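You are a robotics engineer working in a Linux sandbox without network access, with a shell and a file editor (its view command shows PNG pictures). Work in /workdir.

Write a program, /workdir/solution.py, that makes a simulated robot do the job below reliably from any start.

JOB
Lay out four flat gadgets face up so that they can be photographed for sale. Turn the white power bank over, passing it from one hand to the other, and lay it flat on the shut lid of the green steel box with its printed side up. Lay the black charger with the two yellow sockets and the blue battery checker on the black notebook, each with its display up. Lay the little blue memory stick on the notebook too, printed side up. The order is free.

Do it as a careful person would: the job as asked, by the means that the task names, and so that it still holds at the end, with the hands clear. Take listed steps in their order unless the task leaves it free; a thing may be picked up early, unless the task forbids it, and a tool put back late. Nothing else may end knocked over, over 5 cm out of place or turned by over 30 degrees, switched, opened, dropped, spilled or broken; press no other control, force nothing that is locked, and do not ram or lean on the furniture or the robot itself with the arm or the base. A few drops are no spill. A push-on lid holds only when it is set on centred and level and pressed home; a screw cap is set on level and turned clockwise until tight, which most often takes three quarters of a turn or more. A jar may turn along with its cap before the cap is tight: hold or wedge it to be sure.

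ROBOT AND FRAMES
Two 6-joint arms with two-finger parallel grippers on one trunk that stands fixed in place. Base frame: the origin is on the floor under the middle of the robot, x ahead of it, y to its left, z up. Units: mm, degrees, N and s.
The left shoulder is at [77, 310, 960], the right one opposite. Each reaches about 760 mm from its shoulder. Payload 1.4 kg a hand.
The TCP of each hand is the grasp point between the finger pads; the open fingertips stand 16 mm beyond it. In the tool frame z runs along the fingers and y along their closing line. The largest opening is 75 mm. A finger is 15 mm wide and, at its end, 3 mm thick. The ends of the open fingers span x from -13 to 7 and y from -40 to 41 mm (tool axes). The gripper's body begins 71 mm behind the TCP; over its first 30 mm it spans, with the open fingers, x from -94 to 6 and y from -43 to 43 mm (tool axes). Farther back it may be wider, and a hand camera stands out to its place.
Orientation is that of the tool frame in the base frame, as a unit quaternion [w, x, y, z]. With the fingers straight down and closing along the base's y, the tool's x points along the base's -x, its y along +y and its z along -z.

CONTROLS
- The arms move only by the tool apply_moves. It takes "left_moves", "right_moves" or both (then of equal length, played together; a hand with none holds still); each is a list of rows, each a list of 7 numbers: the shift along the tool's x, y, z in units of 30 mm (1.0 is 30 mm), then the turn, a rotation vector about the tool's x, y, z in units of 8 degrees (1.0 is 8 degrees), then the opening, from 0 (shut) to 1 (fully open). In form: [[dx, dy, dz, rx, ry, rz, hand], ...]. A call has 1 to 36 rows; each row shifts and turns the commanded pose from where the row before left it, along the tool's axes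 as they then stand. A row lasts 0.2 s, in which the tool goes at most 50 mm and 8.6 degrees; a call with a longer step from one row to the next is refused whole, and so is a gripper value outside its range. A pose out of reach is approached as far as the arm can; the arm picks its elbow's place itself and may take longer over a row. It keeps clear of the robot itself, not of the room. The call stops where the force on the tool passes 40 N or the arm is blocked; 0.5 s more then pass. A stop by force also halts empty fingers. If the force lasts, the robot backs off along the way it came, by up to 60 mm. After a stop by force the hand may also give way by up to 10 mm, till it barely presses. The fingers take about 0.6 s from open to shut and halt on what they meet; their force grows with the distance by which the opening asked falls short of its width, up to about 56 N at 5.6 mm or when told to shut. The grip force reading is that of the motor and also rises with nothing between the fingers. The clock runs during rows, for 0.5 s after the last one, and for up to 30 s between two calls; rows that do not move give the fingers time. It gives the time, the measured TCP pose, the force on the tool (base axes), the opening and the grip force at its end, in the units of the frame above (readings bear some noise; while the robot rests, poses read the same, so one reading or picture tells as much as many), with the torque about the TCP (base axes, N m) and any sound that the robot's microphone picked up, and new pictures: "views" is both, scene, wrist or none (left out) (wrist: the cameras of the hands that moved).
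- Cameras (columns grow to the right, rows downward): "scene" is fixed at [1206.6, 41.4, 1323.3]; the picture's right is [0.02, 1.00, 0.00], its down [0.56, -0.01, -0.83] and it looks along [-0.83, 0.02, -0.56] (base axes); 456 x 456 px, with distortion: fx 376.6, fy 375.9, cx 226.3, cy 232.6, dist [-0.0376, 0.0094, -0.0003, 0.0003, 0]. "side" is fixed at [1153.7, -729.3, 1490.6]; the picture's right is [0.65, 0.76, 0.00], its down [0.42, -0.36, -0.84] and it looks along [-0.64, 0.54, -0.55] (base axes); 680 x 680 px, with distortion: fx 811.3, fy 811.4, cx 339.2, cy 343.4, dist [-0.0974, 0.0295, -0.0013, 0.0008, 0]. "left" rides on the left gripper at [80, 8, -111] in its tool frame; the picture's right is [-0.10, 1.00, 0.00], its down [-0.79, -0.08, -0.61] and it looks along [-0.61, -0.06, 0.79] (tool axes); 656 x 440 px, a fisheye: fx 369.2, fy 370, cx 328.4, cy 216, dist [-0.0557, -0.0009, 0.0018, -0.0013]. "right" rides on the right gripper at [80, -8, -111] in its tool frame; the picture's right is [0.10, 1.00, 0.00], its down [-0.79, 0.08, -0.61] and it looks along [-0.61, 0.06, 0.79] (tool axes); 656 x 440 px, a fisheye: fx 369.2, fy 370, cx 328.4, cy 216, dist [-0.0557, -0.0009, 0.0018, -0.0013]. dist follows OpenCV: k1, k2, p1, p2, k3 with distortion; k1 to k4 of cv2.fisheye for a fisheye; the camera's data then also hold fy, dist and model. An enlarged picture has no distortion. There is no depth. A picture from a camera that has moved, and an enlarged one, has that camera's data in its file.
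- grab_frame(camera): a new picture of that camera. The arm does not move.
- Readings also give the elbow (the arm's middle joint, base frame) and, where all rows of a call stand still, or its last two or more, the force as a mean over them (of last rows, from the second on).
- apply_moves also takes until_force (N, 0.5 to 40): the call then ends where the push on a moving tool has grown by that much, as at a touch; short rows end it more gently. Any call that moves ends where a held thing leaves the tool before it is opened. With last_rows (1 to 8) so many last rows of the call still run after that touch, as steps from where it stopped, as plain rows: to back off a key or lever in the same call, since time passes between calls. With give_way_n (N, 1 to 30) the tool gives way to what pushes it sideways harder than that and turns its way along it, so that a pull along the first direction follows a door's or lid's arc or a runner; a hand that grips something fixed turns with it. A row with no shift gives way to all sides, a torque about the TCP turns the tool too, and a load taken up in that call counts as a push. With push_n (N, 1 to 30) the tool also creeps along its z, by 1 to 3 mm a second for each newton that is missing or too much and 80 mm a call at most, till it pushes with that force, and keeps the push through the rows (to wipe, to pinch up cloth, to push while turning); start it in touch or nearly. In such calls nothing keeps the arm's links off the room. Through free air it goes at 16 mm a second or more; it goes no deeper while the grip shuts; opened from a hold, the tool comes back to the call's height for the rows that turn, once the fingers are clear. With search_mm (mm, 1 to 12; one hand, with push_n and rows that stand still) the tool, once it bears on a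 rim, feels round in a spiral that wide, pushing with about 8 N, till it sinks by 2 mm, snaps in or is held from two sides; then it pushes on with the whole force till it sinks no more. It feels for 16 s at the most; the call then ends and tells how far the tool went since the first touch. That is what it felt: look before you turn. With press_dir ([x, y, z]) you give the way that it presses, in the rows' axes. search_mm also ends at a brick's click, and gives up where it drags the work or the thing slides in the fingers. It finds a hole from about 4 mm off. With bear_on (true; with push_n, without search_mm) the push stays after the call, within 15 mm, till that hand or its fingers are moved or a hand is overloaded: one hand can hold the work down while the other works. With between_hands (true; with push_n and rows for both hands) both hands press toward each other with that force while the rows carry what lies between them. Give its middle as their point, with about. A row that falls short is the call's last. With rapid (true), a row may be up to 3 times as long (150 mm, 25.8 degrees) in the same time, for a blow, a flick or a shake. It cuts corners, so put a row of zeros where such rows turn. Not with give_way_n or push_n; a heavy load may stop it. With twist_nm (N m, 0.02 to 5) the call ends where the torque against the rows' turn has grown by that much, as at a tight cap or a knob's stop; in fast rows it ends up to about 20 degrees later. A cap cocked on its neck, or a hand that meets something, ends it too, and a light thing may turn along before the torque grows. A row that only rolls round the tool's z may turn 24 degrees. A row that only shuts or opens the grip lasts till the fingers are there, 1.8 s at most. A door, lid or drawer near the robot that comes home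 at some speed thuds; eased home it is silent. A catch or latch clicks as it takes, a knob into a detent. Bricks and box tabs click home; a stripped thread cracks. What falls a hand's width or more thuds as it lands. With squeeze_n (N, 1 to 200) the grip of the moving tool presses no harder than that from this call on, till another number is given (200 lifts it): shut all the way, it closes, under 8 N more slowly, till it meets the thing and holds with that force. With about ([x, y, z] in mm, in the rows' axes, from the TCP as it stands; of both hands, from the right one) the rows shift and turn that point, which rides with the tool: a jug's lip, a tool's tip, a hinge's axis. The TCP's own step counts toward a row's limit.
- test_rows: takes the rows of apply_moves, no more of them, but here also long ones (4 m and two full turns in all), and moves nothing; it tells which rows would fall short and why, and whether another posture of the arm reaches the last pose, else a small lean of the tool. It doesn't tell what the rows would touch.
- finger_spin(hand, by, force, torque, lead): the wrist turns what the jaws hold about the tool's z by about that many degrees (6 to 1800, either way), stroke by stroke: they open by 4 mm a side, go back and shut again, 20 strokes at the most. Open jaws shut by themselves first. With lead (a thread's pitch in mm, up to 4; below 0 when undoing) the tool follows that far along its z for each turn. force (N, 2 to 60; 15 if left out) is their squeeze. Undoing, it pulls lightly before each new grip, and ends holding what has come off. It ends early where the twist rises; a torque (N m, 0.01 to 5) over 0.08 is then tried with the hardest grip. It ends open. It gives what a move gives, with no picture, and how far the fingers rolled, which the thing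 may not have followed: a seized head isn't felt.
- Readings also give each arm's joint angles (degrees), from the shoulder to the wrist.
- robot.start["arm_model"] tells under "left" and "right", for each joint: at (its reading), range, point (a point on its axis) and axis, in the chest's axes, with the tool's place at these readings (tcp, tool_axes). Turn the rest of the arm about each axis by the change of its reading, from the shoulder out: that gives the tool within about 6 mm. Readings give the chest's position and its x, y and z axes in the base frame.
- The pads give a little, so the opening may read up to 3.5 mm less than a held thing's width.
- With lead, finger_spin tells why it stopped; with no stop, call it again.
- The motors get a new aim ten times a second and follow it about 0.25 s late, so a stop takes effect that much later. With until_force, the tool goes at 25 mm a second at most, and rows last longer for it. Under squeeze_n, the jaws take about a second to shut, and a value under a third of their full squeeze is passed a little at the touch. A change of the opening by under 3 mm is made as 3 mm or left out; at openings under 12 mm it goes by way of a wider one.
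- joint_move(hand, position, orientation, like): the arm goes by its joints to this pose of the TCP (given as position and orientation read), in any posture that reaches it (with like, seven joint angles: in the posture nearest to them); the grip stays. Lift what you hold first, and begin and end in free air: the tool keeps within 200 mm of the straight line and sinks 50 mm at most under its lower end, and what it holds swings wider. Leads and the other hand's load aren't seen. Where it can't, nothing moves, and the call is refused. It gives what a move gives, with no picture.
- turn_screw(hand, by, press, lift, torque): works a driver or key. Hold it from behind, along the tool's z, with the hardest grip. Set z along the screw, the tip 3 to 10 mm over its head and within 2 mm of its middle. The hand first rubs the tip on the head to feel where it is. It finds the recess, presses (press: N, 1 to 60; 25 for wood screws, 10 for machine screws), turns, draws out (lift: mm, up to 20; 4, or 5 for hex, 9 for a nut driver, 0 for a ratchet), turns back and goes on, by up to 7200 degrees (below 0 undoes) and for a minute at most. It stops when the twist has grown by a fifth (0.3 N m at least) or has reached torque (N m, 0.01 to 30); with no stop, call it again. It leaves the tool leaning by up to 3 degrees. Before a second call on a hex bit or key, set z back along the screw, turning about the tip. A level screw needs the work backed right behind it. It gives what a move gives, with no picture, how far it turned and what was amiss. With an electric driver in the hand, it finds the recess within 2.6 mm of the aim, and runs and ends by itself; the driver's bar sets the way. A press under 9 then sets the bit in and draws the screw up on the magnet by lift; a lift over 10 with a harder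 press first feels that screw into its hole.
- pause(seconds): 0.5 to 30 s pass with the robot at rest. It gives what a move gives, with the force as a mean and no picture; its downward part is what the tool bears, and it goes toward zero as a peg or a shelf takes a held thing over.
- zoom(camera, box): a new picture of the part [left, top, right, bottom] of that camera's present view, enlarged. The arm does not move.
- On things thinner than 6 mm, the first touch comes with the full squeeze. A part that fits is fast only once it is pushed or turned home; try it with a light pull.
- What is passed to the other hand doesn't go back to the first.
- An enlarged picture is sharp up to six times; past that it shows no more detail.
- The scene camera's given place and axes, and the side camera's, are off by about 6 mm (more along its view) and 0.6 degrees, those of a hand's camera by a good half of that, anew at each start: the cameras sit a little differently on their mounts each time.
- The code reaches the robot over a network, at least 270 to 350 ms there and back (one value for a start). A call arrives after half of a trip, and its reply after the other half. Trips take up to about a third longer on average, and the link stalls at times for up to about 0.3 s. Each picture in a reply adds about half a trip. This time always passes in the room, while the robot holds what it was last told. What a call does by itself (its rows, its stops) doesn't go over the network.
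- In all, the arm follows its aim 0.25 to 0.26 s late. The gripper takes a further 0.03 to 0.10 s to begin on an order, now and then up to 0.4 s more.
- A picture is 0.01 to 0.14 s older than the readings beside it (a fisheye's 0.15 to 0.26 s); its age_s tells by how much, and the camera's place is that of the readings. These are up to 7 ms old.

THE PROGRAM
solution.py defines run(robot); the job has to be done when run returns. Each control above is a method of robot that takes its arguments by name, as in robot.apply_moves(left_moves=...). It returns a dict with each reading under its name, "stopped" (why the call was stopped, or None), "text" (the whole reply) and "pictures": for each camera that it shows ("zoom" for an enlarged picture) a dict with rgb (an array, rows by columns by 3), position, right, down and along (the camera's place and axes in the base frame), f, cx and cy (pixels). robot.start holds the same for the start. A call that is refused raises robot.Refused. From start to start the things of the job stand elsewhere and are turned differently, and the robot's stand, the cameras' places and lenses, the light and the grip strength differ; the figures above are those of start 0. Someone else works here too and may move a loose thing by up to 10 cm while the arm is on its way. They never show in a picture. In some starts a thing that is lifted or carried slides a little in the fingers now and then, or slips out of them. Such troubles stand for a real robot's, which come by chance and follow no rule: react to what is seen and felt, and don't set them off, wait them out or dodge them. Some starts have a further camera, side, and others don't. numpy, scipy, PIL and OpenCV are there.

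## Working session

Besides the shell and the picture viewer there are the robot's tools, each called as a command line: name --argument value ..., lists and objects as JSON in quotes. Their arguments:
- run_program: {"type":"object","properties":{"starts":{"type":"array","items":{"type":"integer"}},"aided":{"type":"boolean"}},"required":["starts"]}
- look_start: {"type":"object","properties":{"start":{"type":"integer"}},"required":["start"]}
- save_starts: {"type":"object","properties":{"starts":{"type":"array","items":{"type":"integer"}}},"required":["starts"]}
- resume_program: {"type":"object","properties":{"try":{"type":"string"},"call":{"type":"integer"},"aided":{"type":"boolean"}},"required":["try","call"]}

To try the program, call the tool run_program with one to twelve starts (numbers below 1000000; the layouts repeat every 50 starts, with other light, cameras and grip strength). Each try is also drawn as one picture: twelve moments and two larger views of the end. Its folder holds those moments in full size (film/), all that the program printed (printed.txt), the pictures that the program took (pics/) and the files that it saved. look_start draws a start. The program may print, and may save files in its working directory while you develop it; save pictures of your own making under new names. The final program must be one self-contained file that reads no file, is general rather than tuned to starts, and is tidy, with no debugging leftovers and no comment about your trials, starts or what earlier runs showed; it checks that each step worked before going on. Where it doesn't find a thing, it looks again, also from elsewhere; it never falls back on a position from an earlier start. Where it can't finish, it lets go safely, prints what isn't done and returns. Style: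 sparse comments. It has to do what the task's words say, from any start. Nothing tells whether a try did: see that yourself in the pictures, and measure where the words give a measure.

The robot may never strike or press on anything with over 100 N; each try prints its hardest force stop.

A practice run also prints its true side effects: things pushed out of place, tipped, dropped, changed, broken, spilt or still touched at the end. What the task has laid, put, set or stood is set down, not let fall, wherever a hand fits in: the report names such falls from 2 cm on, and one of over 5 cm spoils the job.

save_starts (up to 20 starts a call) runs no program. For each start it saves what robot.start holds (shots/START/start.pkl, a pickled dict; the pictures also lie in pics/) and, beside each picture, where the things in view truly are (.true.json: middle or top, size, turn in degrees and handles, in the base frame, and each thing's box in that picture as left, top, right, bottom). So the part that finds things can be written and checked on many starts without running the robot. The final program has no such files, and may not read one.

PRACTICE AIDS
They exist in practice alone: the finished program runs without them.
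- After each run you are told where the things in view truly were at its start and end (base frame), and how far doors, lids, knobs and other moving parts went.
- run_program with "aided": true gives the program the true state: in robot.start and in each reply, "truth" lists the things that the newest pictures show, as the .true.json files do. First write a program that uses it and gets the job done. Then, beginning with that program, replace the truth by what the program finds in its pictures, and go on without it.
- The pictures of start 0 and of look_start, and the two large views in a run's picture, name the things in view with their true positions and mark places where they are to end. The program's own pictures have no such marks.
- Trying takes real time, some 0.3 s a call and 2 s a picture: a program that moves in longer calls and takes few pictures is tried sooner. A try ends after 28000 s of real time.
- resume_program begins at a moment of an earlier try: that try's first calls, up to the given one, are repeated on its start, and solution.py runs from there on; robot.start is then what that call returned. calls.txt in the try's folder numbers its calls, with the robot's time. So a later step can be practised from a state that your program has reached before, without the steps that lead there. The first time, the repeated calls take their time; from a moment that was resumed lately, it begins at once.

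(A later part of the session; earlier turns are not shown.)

```bash
cd /workdir && cat src/d_world.py
```

```text
# ---------------------------------------------------------------- the room and plans in it

SHELF = [(np.eye(4), np.array([-20, -450, 798]), np.array([166, 450, 864])),
         (np.eye(4), np.array([-70, -75, 0]), np.array([75, 75, 800]))]
BOX_FITTINGS = [(np.array([-86, -94, 28]), np.array([-38, -70, 38])), (np.array([-13, -103, 0]), np.array([13, -55, 53]))]
FINGER_BALLS = np.array([[-4, 1.5, 14, 2], [5, 1.5, 13, 2], [4, 3, 0, 3], [-10, 3, 2, 3], [-22, 2, -2, 3],
                         [3, 5, -15, 5], [-30, 3, -15, 4], [-15, 6, -20, 7], [2, 7, -31, 7], [-42, 3, -31, 4],
                         [-20, 9, -40, 10], [2, 13, -52, 11], [-30, 14, -58, 13], [-62, 9, -58, 10], [-85, 5, -66, 8]])
BODY_BALLS = np.r_[grid((-83, -44, -5), (-32, 0, 32), (-84,), (13,)),
                   [[80, 0, -111, 28], [45, 0, -118, 16], [15, 0, -120, 16], [-44, 0, -125, 38], [-44, 0, -166, 48]]]
TILTS = (-20, -10, 0, 10, 20, 27, 34, 40, 45)
# For each thing: opening to come down with, height of the fingertips over its underside, offsets along it.
GRIPS = {CHARGER: (75, 7, (-33, -15, 0, 15, 33)), CHECKER: (66, 2.5, (-26, -13, 0, 13, 26)),
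         STICK: (34, 1, (-14, 0, 14)), BANK: (75, 1.5, (-21, 0, 21))}
RELAY_COST, NO_ROOM = 4.0, 100.0


def hand_balls(width):
    return np.concatenate([(FINGER_BALLS + [0, width / 2, 0, 0]) * [1, side, 1, 1] for side in (-1, 1)] + [BODY_BALLS])


def hand_hulls(tool, width):
    """Corner points of the gripper's body, and of each finger."""
    body = (BODY_BALLS[:, None, :3] + BODY_BALLS[:, 3:, None] * grid(*[(-0.8, 0.8)] * 3)).reshape(-1, 3)
    return [place(tool, points) for points in (body, *(finger_points(FINGER_HULL, width, side) for side in (-1, 1)))]


def body_balls(kind, T=np.eye(4)):
    low, high = bounds_of(kind)
    points = grid(np.linspace(low[0], high[0], 7), np.linspace(low[1], high[1], 4), (low[2],))
    return np.c_[place(T, points), np.zeros(len(points))]


def tip_drop(tilt):
    t = np.radians(tilt)
    return 16 * np.cos(t) + 5 * np.abs(np.sin(t))


def grasp_on(kind, along, tilt, azimuth=0):
    """The tool in a thing's axes: across its width, with the pads so far along it."""
    height, tips = kind.size[2], GRIPS[kind][1]
    ahead = along - 3 - np.sin(np.radians(tilt)) * (15 - (height - tips) / 2)
    return flat(0, 0, 0, azimuth) @ tool_frame(stack(ahead, 0, tips + tip_drop(tilt) - height / 2), 0, tilt)


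def grasps_of(kind):
    along, tilt, azimuth = grid(GRIPS[kind][2], TILTS, (0, 180)).T
    return grasp_on(kind, along, tilt, azimuth), (np.abs(tilt) / 32) ** 3 + (along / 22) ** 2


def release_width(kind):
    return min(75, np.ptp(bounds_of(kind), axis=0)[1] + 8)


def over(tool):
    """Where the hand's camera has a good view of what lies under the tool."""
    return shifted(tool, (38 + 50 * (1 + tool[..., 2, 2:3])) * UP - 22 * tool[..., :3, 2])


def shortfall(value, wanted, scale, least):
    """A cost that sets in below the wanted value and grows without bound toward the least."""
    left = np.clip((value - least) / (wanted - least), 1e-3, 1)
    return np.where(value < least, np.inf, (np.maximum(wanted - value, 0) / scale) ** 2 / np.sqrt(left))


def reach_cost(arm, tools):
    return shortfall(np.minimum(arm.room(tools), arm.room(shifted(tools, 30 * UP))), 9, 4.5, 1)


class World:
    """Where the things lie, and what else stands on the table."""

    def __init__(self):
        self.poses, self.clutter, self.edge = {}, [], WORK_LOW[0]
        self.shunned = []   # poses of a hand at which a step has failed

    def top_of(self, kind):
        return self.poses[kind][2, 3] + kind.size[2] / 2

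    def solids(self, skip=()):
        for kind, T in self.poses.items():
            if kind not in skip:
                yield (T, *bounds_of(kind))
                if kind is BOX:
                    yield from ((T, *fitting) for fitting in BOX_FITTINGS)

    def silhouettes(self, margin, skip=()):
        return [place(T, grid(*zip(low - margin, high + margin))) for T, low, high in self.solids(skip)]

    def inset(self, kind, T, support):
        """How far inside the support's edges a thing lies; below 0 it overhangs."""
        points = np.abs(corners_of(kind, inv(self.poses[support]) @ T)[..., :2])
        return (np.array(support.size[:2]) / 2 - points).min((-1, -2))

    def lies_on(self, kind, support, inset=0.0):
        if kind not in self.poses or support not in self.poses:
            return False
        T = self.poses[kind]
        return abs(T[2, 3] - kind.size[2] / 2 - self.top_of(support)) < 5 and self.inset(kind, T, support) >= inset

    def under(self, kind, T):
        """The notebook or the box, if a thing at T has its middle over it."""
        return [s for s in SUPPORTS if s in self.poses and kind not in SUPPORTS
                and np.all(np.abs((inv(self.poses[s]) @ T)[..., :2, 3]) < np.array(s.size[:2]) / 2)]

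    def map_clutter(self, view):
        """Whatever hides the mat and is no known thing may stand up to 45 mm high."""
        mat = view.tones["mat"] > 0.4
        rows = (mat * view.seen).sum(1) / (view.seen.sum(1) + 100)
        self.edge = view.low[0] + np.argmax(np.cumsum(0.5 * np.percentile(rows, 70) - rows)[:350]) + 4
        known, seen = view.shadow(self.silhouettes(7)), cv2.erode(view.seen, disc(16))
        X, Y = np.meshgrid(*(np.arange(a, b, 3.0) for a, b in zip(WORK_LOW, WORK_HIGH)), indexing="ij")
        pixels = view.pixels(stack(X, Y, TABLE))
        blocked = (X > self.edge + 8) & (sample(known, pixels) == 0) & (sample(seen, pixels) > 0.5)
        self.clutter = []
        for height in (2, 20, 42):
            blocked &= sample(mat.astype(np.uint8), view.pixels(stack(X, Y, TABLE + 0.9 * height))) == 0
            solid = cv2.morphologyEx(blocked.astype(np.uint8), cv2.MORPH_OPEN, disc(2))
            gaps = cv2.distanceTransform(1 - solid, cv2.DIST_L2, 5) - cv2.distanceTransform(solid, cv2.DIST_L2, 5)
            self.clutter.append((TABLE + height + 3, 500 - 3 * np.minimum(gaps, 100)))

    def clearances(self, frames, balls, skip=()):
        """Least gaps from balls that ride on the frames to known solids and to clutter."""
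        points, radii = place(frames, balls[:, :3]).astype(np.float32), balls[:, 3]
        known = np.where(radii > 12, points[..., 2] - TABLE, 500)
        for T, low, high in [*self.solids(skip), *SHELF]:
            beyond = np.abs((points - T[:3, 3]) @ T[:3, :3] - (low + high) / 2) - (high - low) / 2
            known = np.minimum(known, np.linalg.norm(np.maximum(beyond, 0), axis=-1) + np.minimum(beyond.max(-1), 0))
        loose = np.full(known.shape, 500.0)
        for top, nearness in self.clutter:
            aside, above = 500 - sample(nearness, ((points[..., :2] - WORK_LOW) / 3)[..., ::-1]), points[..., 2] - top
            loose = np.minimum(loose, np.hypot(np.maximum(aside, 0), np.maximum(above, 0))
                               + np.minimum(np.maximum(aside, above), 0))
        return (known - radii).min(-1), (loose - radii).min(-1)

    def crowding(self, frames, balls, skip=()):
        known, loose = self.clearances(frames, balls, skip)
        return shortfall(known, 12, 5.5, 1.5) + shortfall(loose, 8, 8, -14)

    def shun_cost(self, tools):
        return sum(4 * np.exp(-(distance(tools, T) / 30) ** 2 - ((tools - T)[..., :3, :3] ** 2).sum((-1, -2)) / 0.15)
                   for T in self.shunned)

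    def visit_cost(self, arm, tools, width, skip):
        """Cost of bringing the open hand down to each of the poses."""
        cost = reach_cost(arm, tools) + np.where(arm.room(over(tools)) < 0, np.inf, 0) + self.shun_cost(tools)
        good = np.isfinite(cost)
        if good.any():
            balls = hand_balls(width)
            cost[good] += np.maximum(self.crowding(tools[good], balls, skip), self.crowding(over(tools[good]), balls, skip))
        return cost

    def pick_cost(self, arm, kind, T, grasps, ignore=()):
        return self.visit_cost(arm, T @ grasps, GRIPS[kind][0], (kind, *self.under(kind, T), *ignore))

    def spot_cost(self, kind, poses):
        """Cost of a thing lying at each of the poses on the table."""
        inside = corners_of(kind, poses)[..., 0].min(-1) - self.edge
        balls = body_balls(kind) + [0, 0, 1, 0]
        known, loose = self.clearances(poses, balls, (kind,))
        return shortfall(inside, 15, 10, 0) + shortfall(np.minimum(known, loose), 22, 10, 9)


@dataclass
class Carry:
    cost: float
    kind: Kind
    arm: "Arm"
    grasp: np.ndarray
    target: np.ndarray
    support: Kind = None


def slots_of(world, kind):
    """Poses square to the notebook, in its axes, and the cost of their nearness to its edges."""
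    x, y, yaw = grid(spread(96, 6), spread(66, 6), (0, 90, 180, 270)).T
    local = flat(x, y, (NOTEBOOK.size[2] + kind.size[2]) / 2, yaw)
    cost = shortfall(world.inset(kind, world.poses[NOTEBOOK] @ local, NOTEBOOK), 17, 8, -1)
    return local[np.isfinite(cost)], cost[np.isfinite(cost)]


def spacing_cost(earlier, first, later, second):
    """Cost of each pair of slots, by the room that the later thing and the fingers beside it are left."""
    a, b = corners_of(earlier, first)[:, None, :, :2], corners_of(later, second)[None, :, :, :2]
    gaps = np.maximum(a.min(2) - b.max(2), b.min(2) - a.max(2))
    sideways = np.abs(second[:, :2, 1]) > 0.5
    finger = 10 + (earlier.size[2] - GRIPS[later][1]) / 4.5
    return shortfall((gaps - np.where(sideways, finger, 7)).max(-1), 10, 7, -5).astype(np.float32)


def plan_gadget(world, arms, remaining):
    """The next carry toward the best layout of the remaining gadgets, or None."""
    notebook, options = world.poses[NOTEBOOK], {}
    laid = [k for k in GADGETS if k in world.poses and k not in remaining]
    for kind in remaining:
        slots, cost = slots_of(world, kind)
        for other in laid:
            cost = cost + spacing_cost(other, (inv(notebook) @ world.poses[other])[None], kind, slots)[0]
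        slots, cost = slots[np.isfinite(cost)], cost[np.isfinite(cost)]
        if len(slots) == 0:
            continue
        grasps, own = grasps_of(kind)
        placing = np.array([reach_cost(arm, (notebook @ slots)[:, None] @ grasps) + own + cost[:, None] for arm in arms])
        hoped = np.array([world.pick_cost(arm, kind, world.poses[kind], grasps, remaining) for arm in arms])
        total = (placing + np.minimum(hoped, RELAY_COST + 1)[:, None]).min((0, 2))
        keep = np.argsort(total)[:600]
        options[kind] = slots[keep], placing[:, keep], total[keep].astype(np.float32)
    plans = []
    for kind, (slots, placing, _) in options.items():
        others = sorted((k for k in options if k is not kind), key=lambda k: k.size[2])
        after = [options[k][2] + spacing_cost(kind, slots, k, options[k][0]) for k in others]
        if len(others) == 2:
            pairs = spacing_cost(others[0], options[others[0]][0], others[1], options[others[1]][0])
            rest = np.array([(pairs[np.isfinite(a)] + b + a[np.isfinite(a), None]).min(initial=NO_ROOM) for a, b in zip(*after)])
        else:
            rest = after[0].min(1, initial=NO_ROOM) if others else np.zeros(len(slots))
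        plans += carries_to(world, arms, kind, notebook @ slots, placing + rest[:, None])
    return min(plans, key=lambda plan: plan.cost, default=None)


def carries_to(world, arms, kind, targets, placing):
    """Carries to targets on the notebook, straight or by way of the table; placing is by arm, target and grasp."""
    grasps, _ = grasps_of(kind)
    picking = np.array([world.pick_cost(arm, kind, world.poses[kind], grasps) for arm in arms])
    plans, skip = [], (kind, NOTEBOOK)
    for straight in (True, False):
        total = placing + (picking[:, None] if straight else RELAY_COST)
        order = np.argsort(total, axis=None)[:600]
        hands, slots, grips = np.unravel_index(order, total.shape)
        tools, gaps = targets[slots] @ grasps[grips], world.clearances(targets[slots], body_balls(kind), skip)[0]
        cost = total.ravel()[order] + shortfall(gaps, 4, 4, 1) + world.shun_cost(tools) \
            + world.crowding(tools, hand_balls(release_width(kind)), skip)
        i = cost.argmin()
        if np.isfinite(cost[i]) and not (plans and plans[0].cost < cost[i] + 0.5):
            plan = Carry(cost[i], kind, arms[hands[i]], grasps[grips[i]], targets[slots[i]], NOTEBOOK)
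            plans.append(plan if straight else plan_relay(world, arms, plan, picking))
    return [plan for plan in plans if plan]


def free_spots(world, arm, kind, grasp, *near):
    """The best spots on the table for a thing that the arm holds or is to take by the grasp, and their costs."""
    x, y, azimuth = grid(np.arange(270, 560, 15), np.arange(-420, 160, 15), spread(80, 20)).T
    spots = flat(x, y, TABLE + kind.size[2] / 2, azimuth - yaw_of(grasp) + 180)
    spots = spots[np.isfinite(reach_cost(arm, spots @ grasp))]
    cost = world.spot_cost(kind, spots) + sum(distance(spots, T) for T in near) / 400
    spots, cost = spots[np.isfinite(cost)], cost[np.isfinite(cost)]
    cost += 2 * world.visit_cost(arm, spots @ grasp, GRIPS[kind][0], (kind,))
    keep = np.argsort(cost)[:min(60, np.isfinite(cost).sum())]
    return spots[keep], cost[keep]


def plan_relay(world, arms, final, picking):
    """A carry to a free spot on the table from where the final carry can start."""
    kind = final.kind
    if not np.isfinite(picking).any():
        return None
    spots, cost = free_spots(world, final.arm, kind, final.grasp, world.poses[kind], final.target)
    grasps, own = grasps_of(kind)
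    total = np.array([world.visit_cost(arm, spots[:, None] @ grasps, GRIPS[kind][0], (kind,)) + own + pick + cost[:, None]
                      for arm, pick in zip(arms, picking)])
    if not np.isfinite(total).any():
        return None
    hand, spot, grip = np.unravel_index(total.argmin(), total.shape)
    return Carry(final.cost + total.min(), kind, arms[hand], grasps[grip], spots[spot])


def plan_slide(world, arms, kind, pick_cost):
    """Arm, pose of two fingertips on a thing's top, and the shift to where pick_cost is low; or None."""
    T, balls = world.poses[kind], body_balls(kind) + [0, 0, 1, 0]
    shifts = grid(spread(150, 10), spread(150, 10), (0,))
    shifts = shifts[np.linalg.norm(shifts, axis=1) > 15]
    cost = world.spot_cost(kind, shifted(T, shifts)) + np.linalg.norm(shifts, axis=1) / 50
    shifts, cost = shifts[np.isfinite(cost)], cost[np.isfinite(cost)]
    if len(shifts) == 0:
        return None
    parts = np.linspace(0, 1, 9)[:, None, None]
    gaps = np.minimum(*world.clearances(shifted(T, parts * shifts), balls, (kind,)))
    cost += pick_cost(shifted(T, shifts)) + shortfall((gaps[1:] - np.minimum(gaps[0], 8) + 1).min(0), 2, 2, -3)
    keep = np.argsort(cost)[:12]
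    azimuth, tilt = grid(spread(105, 15), (-10, 0, 10, 20, 27, 34, 40)).T
    ahead = 15 * np.sin(np.radians(tilt))[:, None] * about(2, azimuth)[:, :, 0]
    presses = tool_frame(T[:3, 3] - ahead + UP * (kind.size[2] / 2 + tip_drop(tilt))[:, None], azimuth, tilt)
    tools = shifted(presses, parts[::4, ..., None] * shifts[keep, None])
    total = np.array([world.visit_cost(arm, tools, press_width(kind), (kind,)).max(0) for arm in arms])
    total += cost[keep, None] + (np.abs(tilt) / 32) ** 3
    if not np.isfinite(total).any():
        return None
    hand, shift, press = np.unravel_index(total.argmin(), total.shape)
    return arms[hand], presses[press], shifts[keep[shift]]


def press_width(kind):
    return 0.5 * kind.size[1]


TURNED = frame(about(0, 180))


def plan_pass(world, kind, giver, giving, taker, taking):
    """Pose of a thing, low over the table, where both hands can hold it: on edge between them, or level under them."""
    lie = about(0, -90) if giving[2, 2] > 0 else about(2, 90)
    x, y, z, yaw, pitch, roll = grid(np.arange(320, 521, 40), np.arange(-140, 61, 40), np.arange(770, 1001, 20),
                                     spread(15, 15), spread(30, 15), spread(10, 10)).T
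    poses = frame(about(2, yaw) @ about(1, pitch) @ about(0, roll) @ lie, stack(x, y, z))
    cost = (z - TABLE) / 40 + np.abs(x - world.edge - 110) / 60 + (yaw / 30) ** 2 + (pitch / 30) ** 2 + (roll / 20) ** 2
    for (arm, grasp), back in itertools.product(((giver, giving), (taker, taking)), (0, 80)):
        cost += shortfall(arm.room(poses @ grasp @ frame(p=-back * UP)), 14, 5, 4)
    keep = np.argsort(cost)[:1500]
    poses, cost = poses[keep], cost[keep]
    cost += shortfall(np.minimum(*world.clearances(poses, body_balls(kind), (kind,))), 35, 10, 15)
    for grasp, back in itertools.product((giving, taking), (0, 80)):
        tools = poses @ grasp @ frame(p=-back * UP)
        cost += shortfall(np.minimum(*world.clearances(tools, hand_balls(75), (kind,))), 35, 10, 15)
    return poses[cost.argmin()] if np.isfinite(cost.min()) else None


def plan_look(world, arms, spot):
    """An arm, and a pose from which its camera has a spot on the table in view."""
    back, tilt = grid((50, 100, 150, 200), (-15, 0, 15, 30)).T
    options = []
    for arm in arms:
        azimuth = np.degrees(np.arctan2(*(spot - arm_root(arm.hand)[:2])[::-1]))
        tools = tool_frame(np.r_[spot, TABLE + 150] - back[:, None] * about(2, azimuth)[:, 0], azimuth, tilt)
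        cost = reach_cost(arm, tools) + world.crowding(tools, hand_balls(75)) + ((back - 50 - 3 * tilt) / 50) ** 2
        cost += back / 100 + np.linalg.norm(spot - arm_root(arm.hand)[:2]) / 500
        options.append((cost.min(), arm, tools[cost.argmin()]))
    cost, arm, tool = min(options, key=lambda option: option[0])
    return (arm, tool) if np.isfinite(cost) else None
```

```bash
cd /workdir && cat src/a_geom.py src/c_things.py
```

```text
"""Lays three gadgets on the notebook and turns the power bank over onto the box lid."""
import itertools
from collections import Counter
from dataclasses import dataclass

import cv2
import numpy as np
from scipy.optimize import least_squares
from scipy.spatial.transform import Rotation

TABLE = 720.0
UP = np.array([0.0, 0.0, 1.0])
SIDE = {"left": 1, "right": -1}


# ---------------------------------------------------------------- geometry

def turn(vector):
    return Rotation.from_rotvec(np.asarray(vector, float), degrees=True).as_matrix()


def turn_vector(R):
    return Rotation.from_matrix(R).as_rotvec(degrees=True)


def about(axis, degrees):
    c, s = np.cos(np.radians(degrees)), np.sin(np.radians(degrees))
    i, j = (axis + 1) % 3, (axis + 2) % 3
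    R = np.zeros(np.shape(degrees) + (3, 3))
    R[..., axis, axis] = 1
    R[..., i, i], R[..., i, j], R[..., j, i], R[..., j, j] = c, -s, s, c
    return R


def frame(R=np.eye(3), p=(0, 0, 0)):
    R, p = np.asarray(R), np.asarray(p)
    T = np.zeros(np.broadcast_shapes(R.shape[:-2], p.shape[:-1]) + (4, 4))
    T[..., :3, :3], T[..., :3, 3], T[..., 3, 3] = R, p, 1
    return T


def stack(*parts):
    return np.stack(np.broadcast_arrays(*parts), -1).astype(float)


def flat(x, y, z, yaw):
    return frame(about(2, yaw), stack(x, y, z))


def yaw_of(T):
    return np.degrees(np.arctan2(T[..., 1, 0], T[..., 0, 0]))


def place(T, points):
    return points @ np.swapaxes(T[..., :3, :3], -1, -2) + T[..., None, :3, 3]


def shifted(T, by):
    return frame(T[..., :3, :3], T[..., :3, 3] + by)


def tool_frame(p, azimuth, tilt):
    """Fingers down, leaning out by tilt toward azimuth."""
    return frame(about(2, azimuth) @ about(1, 180 - np.asarray(tilt)), p)


def grid(*axes):
    return np.stack(np.meshgrid(*axes, indexing="ij"), -1).reshape(-1, len(axes)).astype(float)


def spread(half, step):
    n = int(half / step + 1e-6)
    return np.arange(-n, n + 1) * step


def distance(A, B):
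    return np.linalg.norm(A[..., :3, 3] - B[..., :3, 3], axis=-1)


def inv(T):
    R = np.swapaxes(T[..., :3, :3], -1, -2)
    return frame(R, -(R @ T[..., :3, 3:])[..., 0])


# ---------------------------------------------------------------- arm model

WRIST = np.array([44.0, 0.0, 166.3])
FLANGE = about(1, 90)
UPPER_ARM, FOREARM, FOREARM_BEND, PALM, SHOULDER = 264.0, 252.2, 13.76, 74.0, 20.0
JOINT_LOW = np.array([-140, -88, FOREARM_BEND, -88, -88, -118])
JOINT_HIGH = np.array([140, 118, 175, 88, 88, 118])


def arm_root(hand):
    return np.array([60.0, 300.0 * SIDE[hand], 960.0])


def joints_of(hand, T):
    R = T[..., :3, :3]
    w = T[..., :3, 3] - R @ WRIST - arm_root(hand)
    swing = np.degrees(np.arctan2(w[..., 1], w[..., 0]))
    M = about(2, -swing) @ R @ FLANGE.T
    pitch = np.arctan2(-M[..., 2, 0], M[..., 0, 0])
    out = np.hypot(w[..., 0], w[..., 1]) - SHOULDER - PALM * np.cos(pitch)
    rise = w[..., 2] + PALM * np.sin(pitch)
    cosine = (out ** 2 + rise ** 2 - UPPER_ARM ** 2 - FOREARM ** 2) / (2 * UPPER_ARM * FOREARM)
    bend = np.arccos(np.clip(cosine, -1, 1))
    lift = np.degrees(np.arctan2(out, rise) - np.arctan2(FOREARM * np.sin(bend), UPPER_ARM + FOREARM * np.cos(bend)))
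    elbow = np.degrees(bend) + FOREARM_BEND
    return stack(swing, lift, elbow, np.degrees(pitch) + 90 - lift - elbow,
                 np.degrees(np.arcsin(np.clip(M[..., 1, 0], -1, 1))),
                 np.degrees(np.arctan2(-M[..., 1, 2], M[..., 1, 1])))


def tool_of(hand, q):
    swing, lift, elbow, wrist, yaw, roll = np.moveaxis(q, -1, 0)
    angles = np.radians(stack(lift, lift + elbow - FOREARM_BEND, lift + elbow + wrist))
    lengths = np.array([UPPER_ARM, FOREARM, PALM])
    w = stack(SHOULDER + np.sin(angles) @ lengths, 0, np.cos(angles) @ lengths)
    R = about(2, swing) @ about(1, lift + elbow + wrist - 90) @ about(2, yaw) @ about(0, roll) @ FLANGE
    return frame(R, arm_root(hand) + (about(2, swing) @ w[..., None])[..., 0] + R @ WRIST)


def joint_room(q):
    """Degrees left to the nearest joint limit; a stretched elbow counts as one."""
    return np.minimum((q - JOINT_LOW) * [1, 1, 0.4, 1, 1, 1] - [0, 0, 4, 0, 0, 0], JOINT_HIGH - q).min(-1)


def levers(q):
    """How far the hand's middle stands out from each joint that bears its weight, in metres."""
    lift, elbow, wrist = np.moveaxis(np.radians(q[..., 1:4]), -1, 0)
    hand = (PALM + 66) * np.sin(lift + elbow + wrist)
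    fore = hand + FOREARM * np.sin(lift + elbow - np.radians(FOREARM_BEND))
    return stack(0, fore + UPPER_ARM * np.sin(lift), fore, hand, 0, 0) / 1000


def read_pose(reply, hand):
    w, x, y, z = reply[hand + "_orientation"]
    return frame(Rotation.from_quat([x, y, z, w]).as_matrix(), reply[hand + "_position"])


def rows_between(poses, grip):
    steps = np.linalg.norm(twist(poses[:-1], poses[1:]).reshape(-1, 2, 3), axis=2)
    counts = 1 + (steps / [48, 8.3]).max(1).astype(int)
    poses = np.concatenate([poses[:1], *(between(a, b, np.arange(1, n + 1) / n)
                                         for a, b, n in zip(poses, poses[1:], counts))])
    steps = inv(poses[:-1]) @ poses[1:]
    return np.c_[steps[:, :3, 3] / 30, turn_vector(steps[:, :3, :3]) / 8, np.full(len(steps), grip)].tolist()


def between(A, B, s):
    s = np.asarray(s)[:, None]
    return frame(A[:3, :3] @ turn(s * turn_vector(A[:3, :3].T @ B[:3, :3])), A[:3, 3] + s * (B[:3, 3] - A[:3, 3]))


def twist(A, B):
    """Shift and turn, in base axes, that lead from A to B."""
    return np.concatenate([B[..., :3, 3] - A[..., :3, 3], turn_vector(B[..., :3, :3] @ inv(A)[..., :3, :3])], -1)


def twisted(T, by):
    return frame(turn(by[..., 3:]) @ T[..., :3, :3], T[..., :3, 3] + by[..., :3])


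# ---------------------------------------------------------------- finding things

@dataclass(frozen=True, eq=False)
class Kind:
    name: str
    size: tuple         # of the body: length, width, height
    corner: float       # radius of the upright edges
    bevel: float        # radius of the level edges
    weight: float       # N
    tone: str           # the colour by which it stands out
    marks: tuple = ()   # light patches on its face: x from, x to, y from, y to


CHARGER = Kind("charger", (102, 58, 33), 7, 3, 2.4, "dark",
               ((-30, 25, -18, 22), (34.5, 44.5, 6, 22), (-42, -37, -10, 16), (33.5, 45.5, -23, -19.5),
                (33.5, 45.5, -1.5, 2), (-29, 25, -23.3, -20.3)))
CHECKER = Kind("checker", (84, 50, 18), 5, 2, 0.9, "blue", ((-33.5, 33.5, -9.5, 17), (-27, 27, -20.7, -16.5)))
STICK = Kind("memory stick", (46, 18, 9), 3, 2, 0.1, "indigo", ((-14, 5, -2.5, 2.5),))
BANK = Kind("power bank", (140, 68, 16), 8, 3, 2.5, "white")
NOTEBOOK = Kind("notebook", (210, 148, 13), 4, 0, 3, "plain", ((41, 52, -30, 26),))
BOX = Kind("box", (234, 158, 73), 8, 1, 15, "green")
GADGETS, SUPPORTS = (CHARGER, CHECKER, STICK), (NOTEBOOK, BOX)
LEAST_FIT = {CHARGER: 0.72, CHECKER: 0.72, STICK: 0.6, BANK: 0.66, NOTEBOOK: 0.68, BOX: 0.66}
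# The line of print: its box, the step to the bare face beside it, and whether it is lighter (1) or darker (-1).
PRINTS = {BANK: ((-39.7, -37.7, -15, 15), (4.5, 0), -1), STICK: ((-13, 4, -1.5, 1.5), (0, 4.5), 1)}
LEAST_PRINT = {BANK: 0.04, STICK: 0.06}
PROUD = {CHARGER: (1, 1, 3, 3), CHECKER: (0, 0, 2, 0), STICK: (0, 12, 0, 0), NOTEBOOK: (0, 0, 0, 7)}


def bounds_of(kind):
    """Low and high corner of a thing in its own axes, with plug, sockets or spiral."""
    back, front, right, left = PROUD.get(kind, (0, 0, 0, 0))
    half = np.array(kind.size) / 2
    return -half - [back, right, 0], half + [front, left, 0]


def corners_of(kind, T, margin=0.0):
    low, high = bounds_of(kind)
    return place(T, grid(*zip(low - margin, high + margin)))


class View:
    """A picture redrawn on a level plane as seen from above, with a map for each tone."""

    def __init__(self, picture, camera, low, high, cell, height=TABLE, neutral=None):
        self.eye, self.low, self.cell, self.height = camera[:3, 3], np.asarray(low, float), cell, height
        X, Y = np.meshgrid(*(np.arange(a, b, cell) for a, b in zip(low, high)), indexing="ij")
        uv, seen = on_plane(picture, camera, X, Y, height)
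        self.seen = seen.astype(np.float32)
        self.rgb = cv2.remap(picture["rgb"], uv, None, cv2.INTER_CUBIC, borderMode=cv2.BORDER_REPLICATE)
        log = np.log(self.rgb.astype(np.float32) + 10)
        self.gray = log.mean(2)
        light = cv2.morphologyEx(blur(self.gray, 0.4 / cell), cv2.MORPH_CLOSE, disc(4 / cell))
        lines = cv2.morphologyEx(light - blur(self.gray, 0.4 / cell), cv2.MORPH_CLOSE, disc(6 / cell))
        lines = cv2.morphologyEx(lines, cv2.MORPH_OPEN, disc(5 / cell))
        if neutral is None:
            neutral = np.median(log[seen & (lines >= np.percentile(lines[seen], 70))], 0) if seen.any() else np.zeros(3)
        self.neutral = neutral
        red, green, blue = np.moveaxis(blur(log, 0.6 / cell) - neutral, 2, 0)
        rough = max(0.08, np.percentile(lines[seen], 75)) if seen.any() else 1
        smooth = 1 - ramp(lines / rough, 0.2, 0.5)
        shade = light - neutral.mean()
        hue = dict(blue=ramp(blue - red, 0.35, 0.7), green=ramp(green - blue, 0.12, 0.3))
        plain = smooth * (1 - np.maximum(hue["blue"], hue["green"]))
        indigo = ramp(blue - red, 0.2, 0.45) * ramp((blue - green) / np.maximum(blue - red, 0.1), 0.41, 0.48)
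        self.tones = dict(hue, indigo=cv2.morphologyEx(indigo, cv2.MORPH_CLOSE, disc(8 / cell)),
                          white=plain * ramp(shade, 0.05, 0.35),
                          dark=np.maximum(plain * ramp(-shade, -0.5, -0.1), ramp(-shade, 0.2, 0.7) * (1 - hue["blue"])),
                          plain=plain * (1 - 0.5 * ramp(shade, -0.1, 0.3)))
        if cell == 1:
            mat = mat_response(self.gray, self.seen, self.low)[1]
            self.tones["mat"] = cv2.resize(mat, self.gray.shape[::-1])
        bluer, greener = (blue - red).astype(np.float32), 2 * (green - blue).astype(np.float32)
        self.edges = dict(blue=bluer, indigo=bluer, green=greener, white=self.gray, dark=-light,
                          plain=0.5 * smooth - 0.5 * light, any=log)

    def pixels(self, points):
        ray = points - self.eye
        spot = self.eye[:2] + ray[..., :2] * ((self.height - self.eye[2]) / np.minimum(ray[..., 2:], -1))
        return ((spot - self.low) / self.cell)[..., ::-1]

    def shadow(self, solids):
        mask = np.zeros(self.seen.shape, np.uint8)
        for points in solids:
            cv2.fillConvexPoly(mask, cv2.convexHull(np.clip(self.pixels(points), -2e4, 2e4).astype(np.int32)), 1)
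        return mask


def outline(kind, T, eye, spacing):
    """Points on the straight runs of a body's silhouette, and their outward directions."""
    half = np.array(kind.size) / 2
    points, normals = [], []
    for axis, side in itertools.product((0, 1), (-1, 1)):
        n = max(2, round((kind.size[1 - axis] - 2 * kind.corner) / spacing))
        along = ((np.arange(n) + 0.5) / n * 2 - 1) * (half[1 - axis] - kind.corner)
        normal = side * np.eye(3)[axis]
        points.append(along[:, None] * np.eye(3)[1 - axis] + normal * (half[axis] - kind.bevel))
        normals.append(np.tile(normal, (n, 1)))
    points, normals = np.concatenate(points), np.concatenate(normals)
    ray = place(inv(T), eye[None]) - points
    out, up = (ray * normals).sum(-1, keepdims=True), ray[..., 2:]
    graze = (normals * up - UP * out) / np.hypot(out, up)
    level = 1 if kind is NOTEBOOK else np.sign(graze[..., 2:])
    points = points + kind.bevel * graze + UP * level * (half[2] - kind.bevel)
    return place(T, points), normals @ np.swapaxes(T[..., :3, :3], -1, -2)


def marked(kind, x, y):
    return sum((ramp(np.minimum(x - x0, x1 - x), -1, 1) * ramp(np.minimum(y - y0, y1 - y), -1, 1)
                for x0, x1, y0, y1 in kind.marks), 0 * x)


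def mean_at(view, seen, image, points, doubt=0.0):
    pixels = view.pixels(points)
    weight = sample(seen, pixels)
    return ((sample(image, pixels) * weight).mean(-1) + 0.15 * doubt) / (weight.mean(-1) + 0.15)


def fill(view, seen, kind, T):
    x, y = grid(*(np.linspace(-1, 1, n) * (s / 2 - kind.bevel - 1.5) for s, n in zip(kind.size, (9, 5)))).T
    face = stack(x, y, kind.size[2] / 2)[marked(kind, x, y) < 0.5]
    return mean_at(view, seen, view.tones[kind.tone], place(T, face))


def match(view, seen, kind, T):
    """How well the tone fills the body and ends at its outline, from 0 to 1, for many poses."""
    tone, gap = view.tones[kind.tone], 1.5 + kind.size[1] / 40
    rim, out = outline(kind, T, view.eye, kind.size[1] / 5)
    inner = mean_at(view, seen, tone, np.concatenate([rim - gap * out, rim - 1.6 * gap * out], -2))
    outer = mean_at(view, seen, tone, np.concatenate([rim + gap * out, rim + 2.5 * gap * out], -2), 0.3)
    return (0.65 * inner + 0.35 * fill(view, seen, kind, T) - outer + 0.04) / 0.87


def face_match(view, seen, kind, T, gap=1.0):
    """How much of the rims of its markings the top face shows, from 0 to 1, for many poses."""
    points, normals = [], []
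    for x0, x1, y0, y1 in kind.marks:
        ring = np.array([[x0, y0, 0], [x1, y0, 0], [x1, y1, 0], [x0, y1, 0], [x0, y0, 0]])
        for a, b in zip(ring, ring[1:]):
            length = np.linalg.norm(b - a)
            n = max(1, round(length / 3.5))
            points.append(a + (b - a) * (np.arange(n)[:, None] + 0.5) / n + UP * kind.size[2] / 2)
            normals.append(np.tile(np.cross(b - a, UP) / length, (n, 1)))
    points, normals = np.concatenate(points), np.concatenate(normals)
    inner, outer = (view.pixels(place(T, points + side * gap * normals)) for side in (-1, 1))
    gray, weight = blur(view.gray, 0.6 * gap / view.cell), sample(seen, inner)
    contrast = sample(gray, inner) - sample(gray, outer)
    contrast = contrast / (np.abs(contrast) + 0.08)
    return 1.3 * (contrast * weight).sum(-1) / np.maximum(weight.sum(-1), 0.6 * len(points))


def rim_match(view, kind, T):
    """How much of the outline shows as an edge of any colour, for many poses; the ends count as much as the sides."""
    rim, out = outline(kind, T, view.eye, 6)
    inner, outer = (view.pixels(rim + side * 2.5 * out) for side in (-1, 1))
    colours, weight = blur(view.edges["any"], 1 / view.cell), sample(view.seen, inner) * sample(view.seen, outer)
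    contrast = np.abs(sample(colours, inner) - sample(colours, outer)).max(-1)
    ends = np.abs((out * T[..., None, :3, 0]).sum(-1))
    return (weight * (1 + ends) * contrast / (contrast + 0.15)).sum(-1) / ((weight * (1 + ends)).sum(-1) + 10)


def end_match(view, kind, T, edges):
    """How sharply the end that faces the eye stands out, from 0 to 1, for many poses."""
    x, y, z = np.array(kind.size) / 2
    near = np.sign(place(inv(T), view.eye[None])[..., :1])
    rise, run = np.linspace(kind.bevel + 2 - z, z - kind.bevel - 2, 5), np.linspace(kind.corner - y, y - kind.corner, 6)
    back, foot = x - 0.8 * kind.corner, 0.4 * kind.bevel
    rim = np.concatenate([stack(back, -y, rise), stack(back, y, rise), stack(x - foot, run, foot - z)])
    out = np.repeat([[0, -1, 0], [0, 1, 0], [0.5, 0, -0.8]], [5, 5, 6], 0)
    image, score = blur(view.edges[edges], 0.8 / view.cell), 0
    for gap in (1, 2.5):
        inner, outer = (view.pixels(place(T, (rim + side * gap * out) * stack(near[..., 0], 1, 1))) for side in (-1, 1))
        contrast = sample(image, inner) - sample(image, outer)
        if edges == "any":
            contrast = 1.3 * np.abs(contrast).max(-1)
        contrast = contrast * sample(view.seen, inner) * sample(view.seen, outer)
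        score = score + 0.65 * (contrast / (np.abs(contrast) + 0.3)).mean(-1)
    return score


def print_strength(view, seen, kind, T):
    """How strongly a line of print stands out from the top face toward either end, and whether both ends are in view."""
    (x0, x1, y0, y1), (dx, dy), sign = PRINTS[kind]
    x, y = grid(np.linspace(x0, x1, 13), np.linspace(y0, y1, 13)).T
    poses = T @ flat(0, 0, 0, np.array([0, 180]))[:, None] @ frame(p=spread(1.5, 0.125)[:, None] * [dx, dy, 0])
    strips = np.array([view.pixels(place(poses, stack(x + k * dx, y + k * dy, kind.size[2] / 2))) for k in (0, -1, 1)])
    shown = sample(seen, strips).min(0)
    line, *flanks = sign * (sample(view.gray, strips) * shown).sum(-1) / np.maximum(shown.sum(-1), 0.4 * len(x))
    return float((line - np.maximum(*flanks)).max()), bool(shown.mean((1, 2)).min() > 0.6)


def snap(view, seen, kind, T, edges, sigma=(8, 8, 0, 0, 0, 6), reaches=(4, 2.5, 1.5, 1.5)):
    """Draws a pose onto the edges in the view; sigma (mm, degrees) is its freedom in its own axes."""
    run = np.linspace(-0.5, 0.5, 13) * min(16, kind.size[1] / 2)
    start, free = T, np.array(sigma) > 0
    prior = np.diag(1 / np.array(sigma, float)[free] ** 2)
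    for reach in reaches:
        rim, out = outline(kind, T, view.eye, np.ptp(run))
        offsets = spread(reach + 1, 0.25)
        strips = rim[:, None, None] + offsets[:, None, None] * out[:, None, None] + \
            run[:, None] * np.cross(T[:3, 2], out)[:, None, None]
        pixels = view.pixels(strips)
        shown = sample(seen, pixels).min(1)
        share = shown / (shown.sum(1, keepdims=True) + 1e-6)
        profile = np.einsum("nor...,nr->no...", sample(view.edges[edges], pixels), share)
        fall = profile[:, :-8] - profile[:, 8:]
        fall = np.abs(fall).max(-1) if edges == "any" else np.maximum(fall, 0)
        offsets = offsets[4:-4]
        peak = (fall * (1 - 0.3 * (offsets / reach) ** 2)).argmax(1)
        top = fall[np.arange(len(peak)), peak]
        near = np.maximum(fall - 0.7 * top[:, None], 0) * (np.abs(offsets - offsets[peak, None]) < 1.3)
        error = near @ offsets / (near.sum(1) + 1e-9)
        weight = ramp(top, 0.04, 0.25) * shown.mean(1)
        # An edge is seen to move only across the plane that it spans with the eye.
        across = np.cross(np.cross(T[:3, 2], out), rim - view.eye)
        across = across / (across * out).sum(1, keepdims=True) @ T[:3, :3]
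        A = np.c_[across, np.radians(np.cross(place(inv(T), rim), across))][:, free]
        back = inv(T) @ start
        step = np.zeros(6)
        step[free] = robust_solve(A, error, weight / 0.6 ** 2, 0.4 * reach, prior,
                                  prior @ np.r_[back[:3, 3], turn_vector(back[:3, :3])][free])
        T = T @ frame(turn(step[3:]), step[:3])
    support = (weight * (np.abs(error - A @ step[free]) < 1)).sum()
    return T, support / max(shown.mean(1).sum(), 0.4 * len(rim))


def around(T, reach, step, swing, swing_step):
    x, y, yaw = grid(spread(reach, step), spread(reach, step), spread(swing, swing_step)).T
    return T @ flat(x, y, 0, yaw)


def best_of(poses, score):
    scores = np.concatenate([score(part) for part in np.array_split(poses, len(poses) // 2000 + 1)])
    return poses[scores.argmax()], float(scores.max())


def settle(view, seen, kind, T, reach, swing):
    """The best pose near T, and how well it fits."""
    if kind in (CHARGER, CHECKER):
        for step, swing_step, gap in ((1.5, 3, 1.5), (0.5, 1, 1), (0.25, 0.4, 1)):
            T, score = best_of(around(T, reach, step, swing, swing_step), lambda P: face_match(view, seen, kind, P, gap))
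            reach, swing = 1.1 * step, 1.1 * swing_step
        return T, score * min(1.0, 0.4 + float(fill(view, seen, kind, T)))
    step, swing_step = 1 + kind.size[1] / 30, 450 / (kind.size[0] + 40)
    for _ in range(2):
        T, _ = best_of(around(T, reach, step, swing, swing_step), lambda P: match(view, seen, kind, P))
        reach, step, swing, swing_step = step, step / 2, swing_step, swing_step / 3
    T, _ = snap(view, seen, kind, T, kind.tone)
    if kind.marks:
        T, _ = best_of(T @ flat(0, 0, 0, np.array([0, 180])), lambda P: face_match(view, seen, kind, P, 1.5))
    return T, float(match(view, seen, kind, T))


def fit_grasp(picture, mount, kind, grasp):
    """The grasp on a held thing as its hand's picture shows it; it changes only where the thing has clearly slid."""
    eye = frame(about(0, 180), (0, 0, 120))
    view, tool = View(picture, eye, (-110, -70), (110, 100), 0.5, 0), eye @ inv(mount)

    def slid(slides):
        return grasp @ inv(frame(about(1, slides[..., 2]), stack(slides[..., 0], 0, slides[..., 1])))

    def score(slides):
        T = tool @ inv(slid(slides))
        face = face_match(view, view.seen, kind, T, 1.2) if kind.marks else 0
        return rim_match(view, kind, T) + 0.6 * (end_match(view, kind, T, "any") + face) \
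            - np.linalg.norm(slides / [250, 250, 90], axis=1)

    slide, _ = best_of(grid(spread(18, 2), np.arange(-6, kind.size[2], 2), spread(15, 3)), score)
    slide, best = best_of(slide + grid(spread(2, 1), spread(2, 1), spread(3, 1)), score)
    return slid(slide) if best > score(grid(*[spread(3, 1.5)] * 2, (0,))).max() + 0.2 else grasp


def tone_seeds(view, seen, kind, z):
    x, y = grid(*(np.arange(a, b, max(4, kind.size[1] / 7)) for a, b in zip(WORK_LOW, WORK_HIGH))).T
    size = int(kind.size[1] / view.cell)
    filled = sample(cv2.blur(view.tones[kind.tone] * seen, (size, size)), view.pixels(stack(x, y, z)))
    keep = np.argsort(-filled)[:max(1, min(1500, np.count_nonzero(filled > 0.3)))]
    poses = flat(x[keep, None], y[keep, None], z, np.arange(0, 180, 12.0)).reshape(-1, 4, 4)
    return poses, np.concatenate([match(view, seen, kind, P) for P in np.array_split(poses, len(poses) // 2000 + 1)])


def face_seeds(view, seen, kind, z):
    X, Y = np.meshgrid(*(np.arange(a, b, 2.0) for a, b in zip(WORK_LOW, WORK_HIGH)), indexing="ij")
    pixels = view.pixels(stack(X, Y, z + kind.size[2] / 2))
    slopes = np.gradient(sample(blur(view.gray, 1.5 / view.cell), pixels))
    weight = sample(seen, pixels) / (np.hypot(*slopes) + 0.04)
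    best, yaws = np.zeros(X.shape, np.float32), np.zeros(X.shape)
    U, V = np.meshgrid(spread(54, 2), spread(54, 2), indexing="ij")
    for yaw in range(0, 360, 6):
        kernels = np.gradient(marked(kind, *np.moveaxis(stack(U, V) @ about(2, yaw)[:2, :2], 2, 0)))
        score = sum(cv2.filter2D(s * weight, -1, k) for s, k in zip(slopes, kernels)) / np.hypot(*kernels).sum()
        yaws[score > best] = yaw
        best = np.maximum(best, score)
    peaks = best >= cv2.dilate(best, disc(4))
    return flat(X[peaks], Y[peaks], z, yaws[peaks]), best[peaks]


def candidates(view, seen, kind, base=TABLE, count=4):
    """The best few poses of a thing anywhere in the view, each with its fit."""
    by_face = kind in (CHARGER, CHECKER)
    poses, scores = (face_seeds if by_face else tone_seeds)(view, seen, kind, base + kind.size[2] / 2)
    found = []
    while len(found) < count and scores.max() > 0.15:
        seed = poses[scores.argmax()]
        found.append(settle(view, seen, kind, seed, *((3, 6) if by_face else (max(4, kind.size[1] / 7), 12))))
        scores[distance(poses, seed) < kind.size[1] / 2] = 0
    return sorted(found, key=lambda fit: -fit[1])
```

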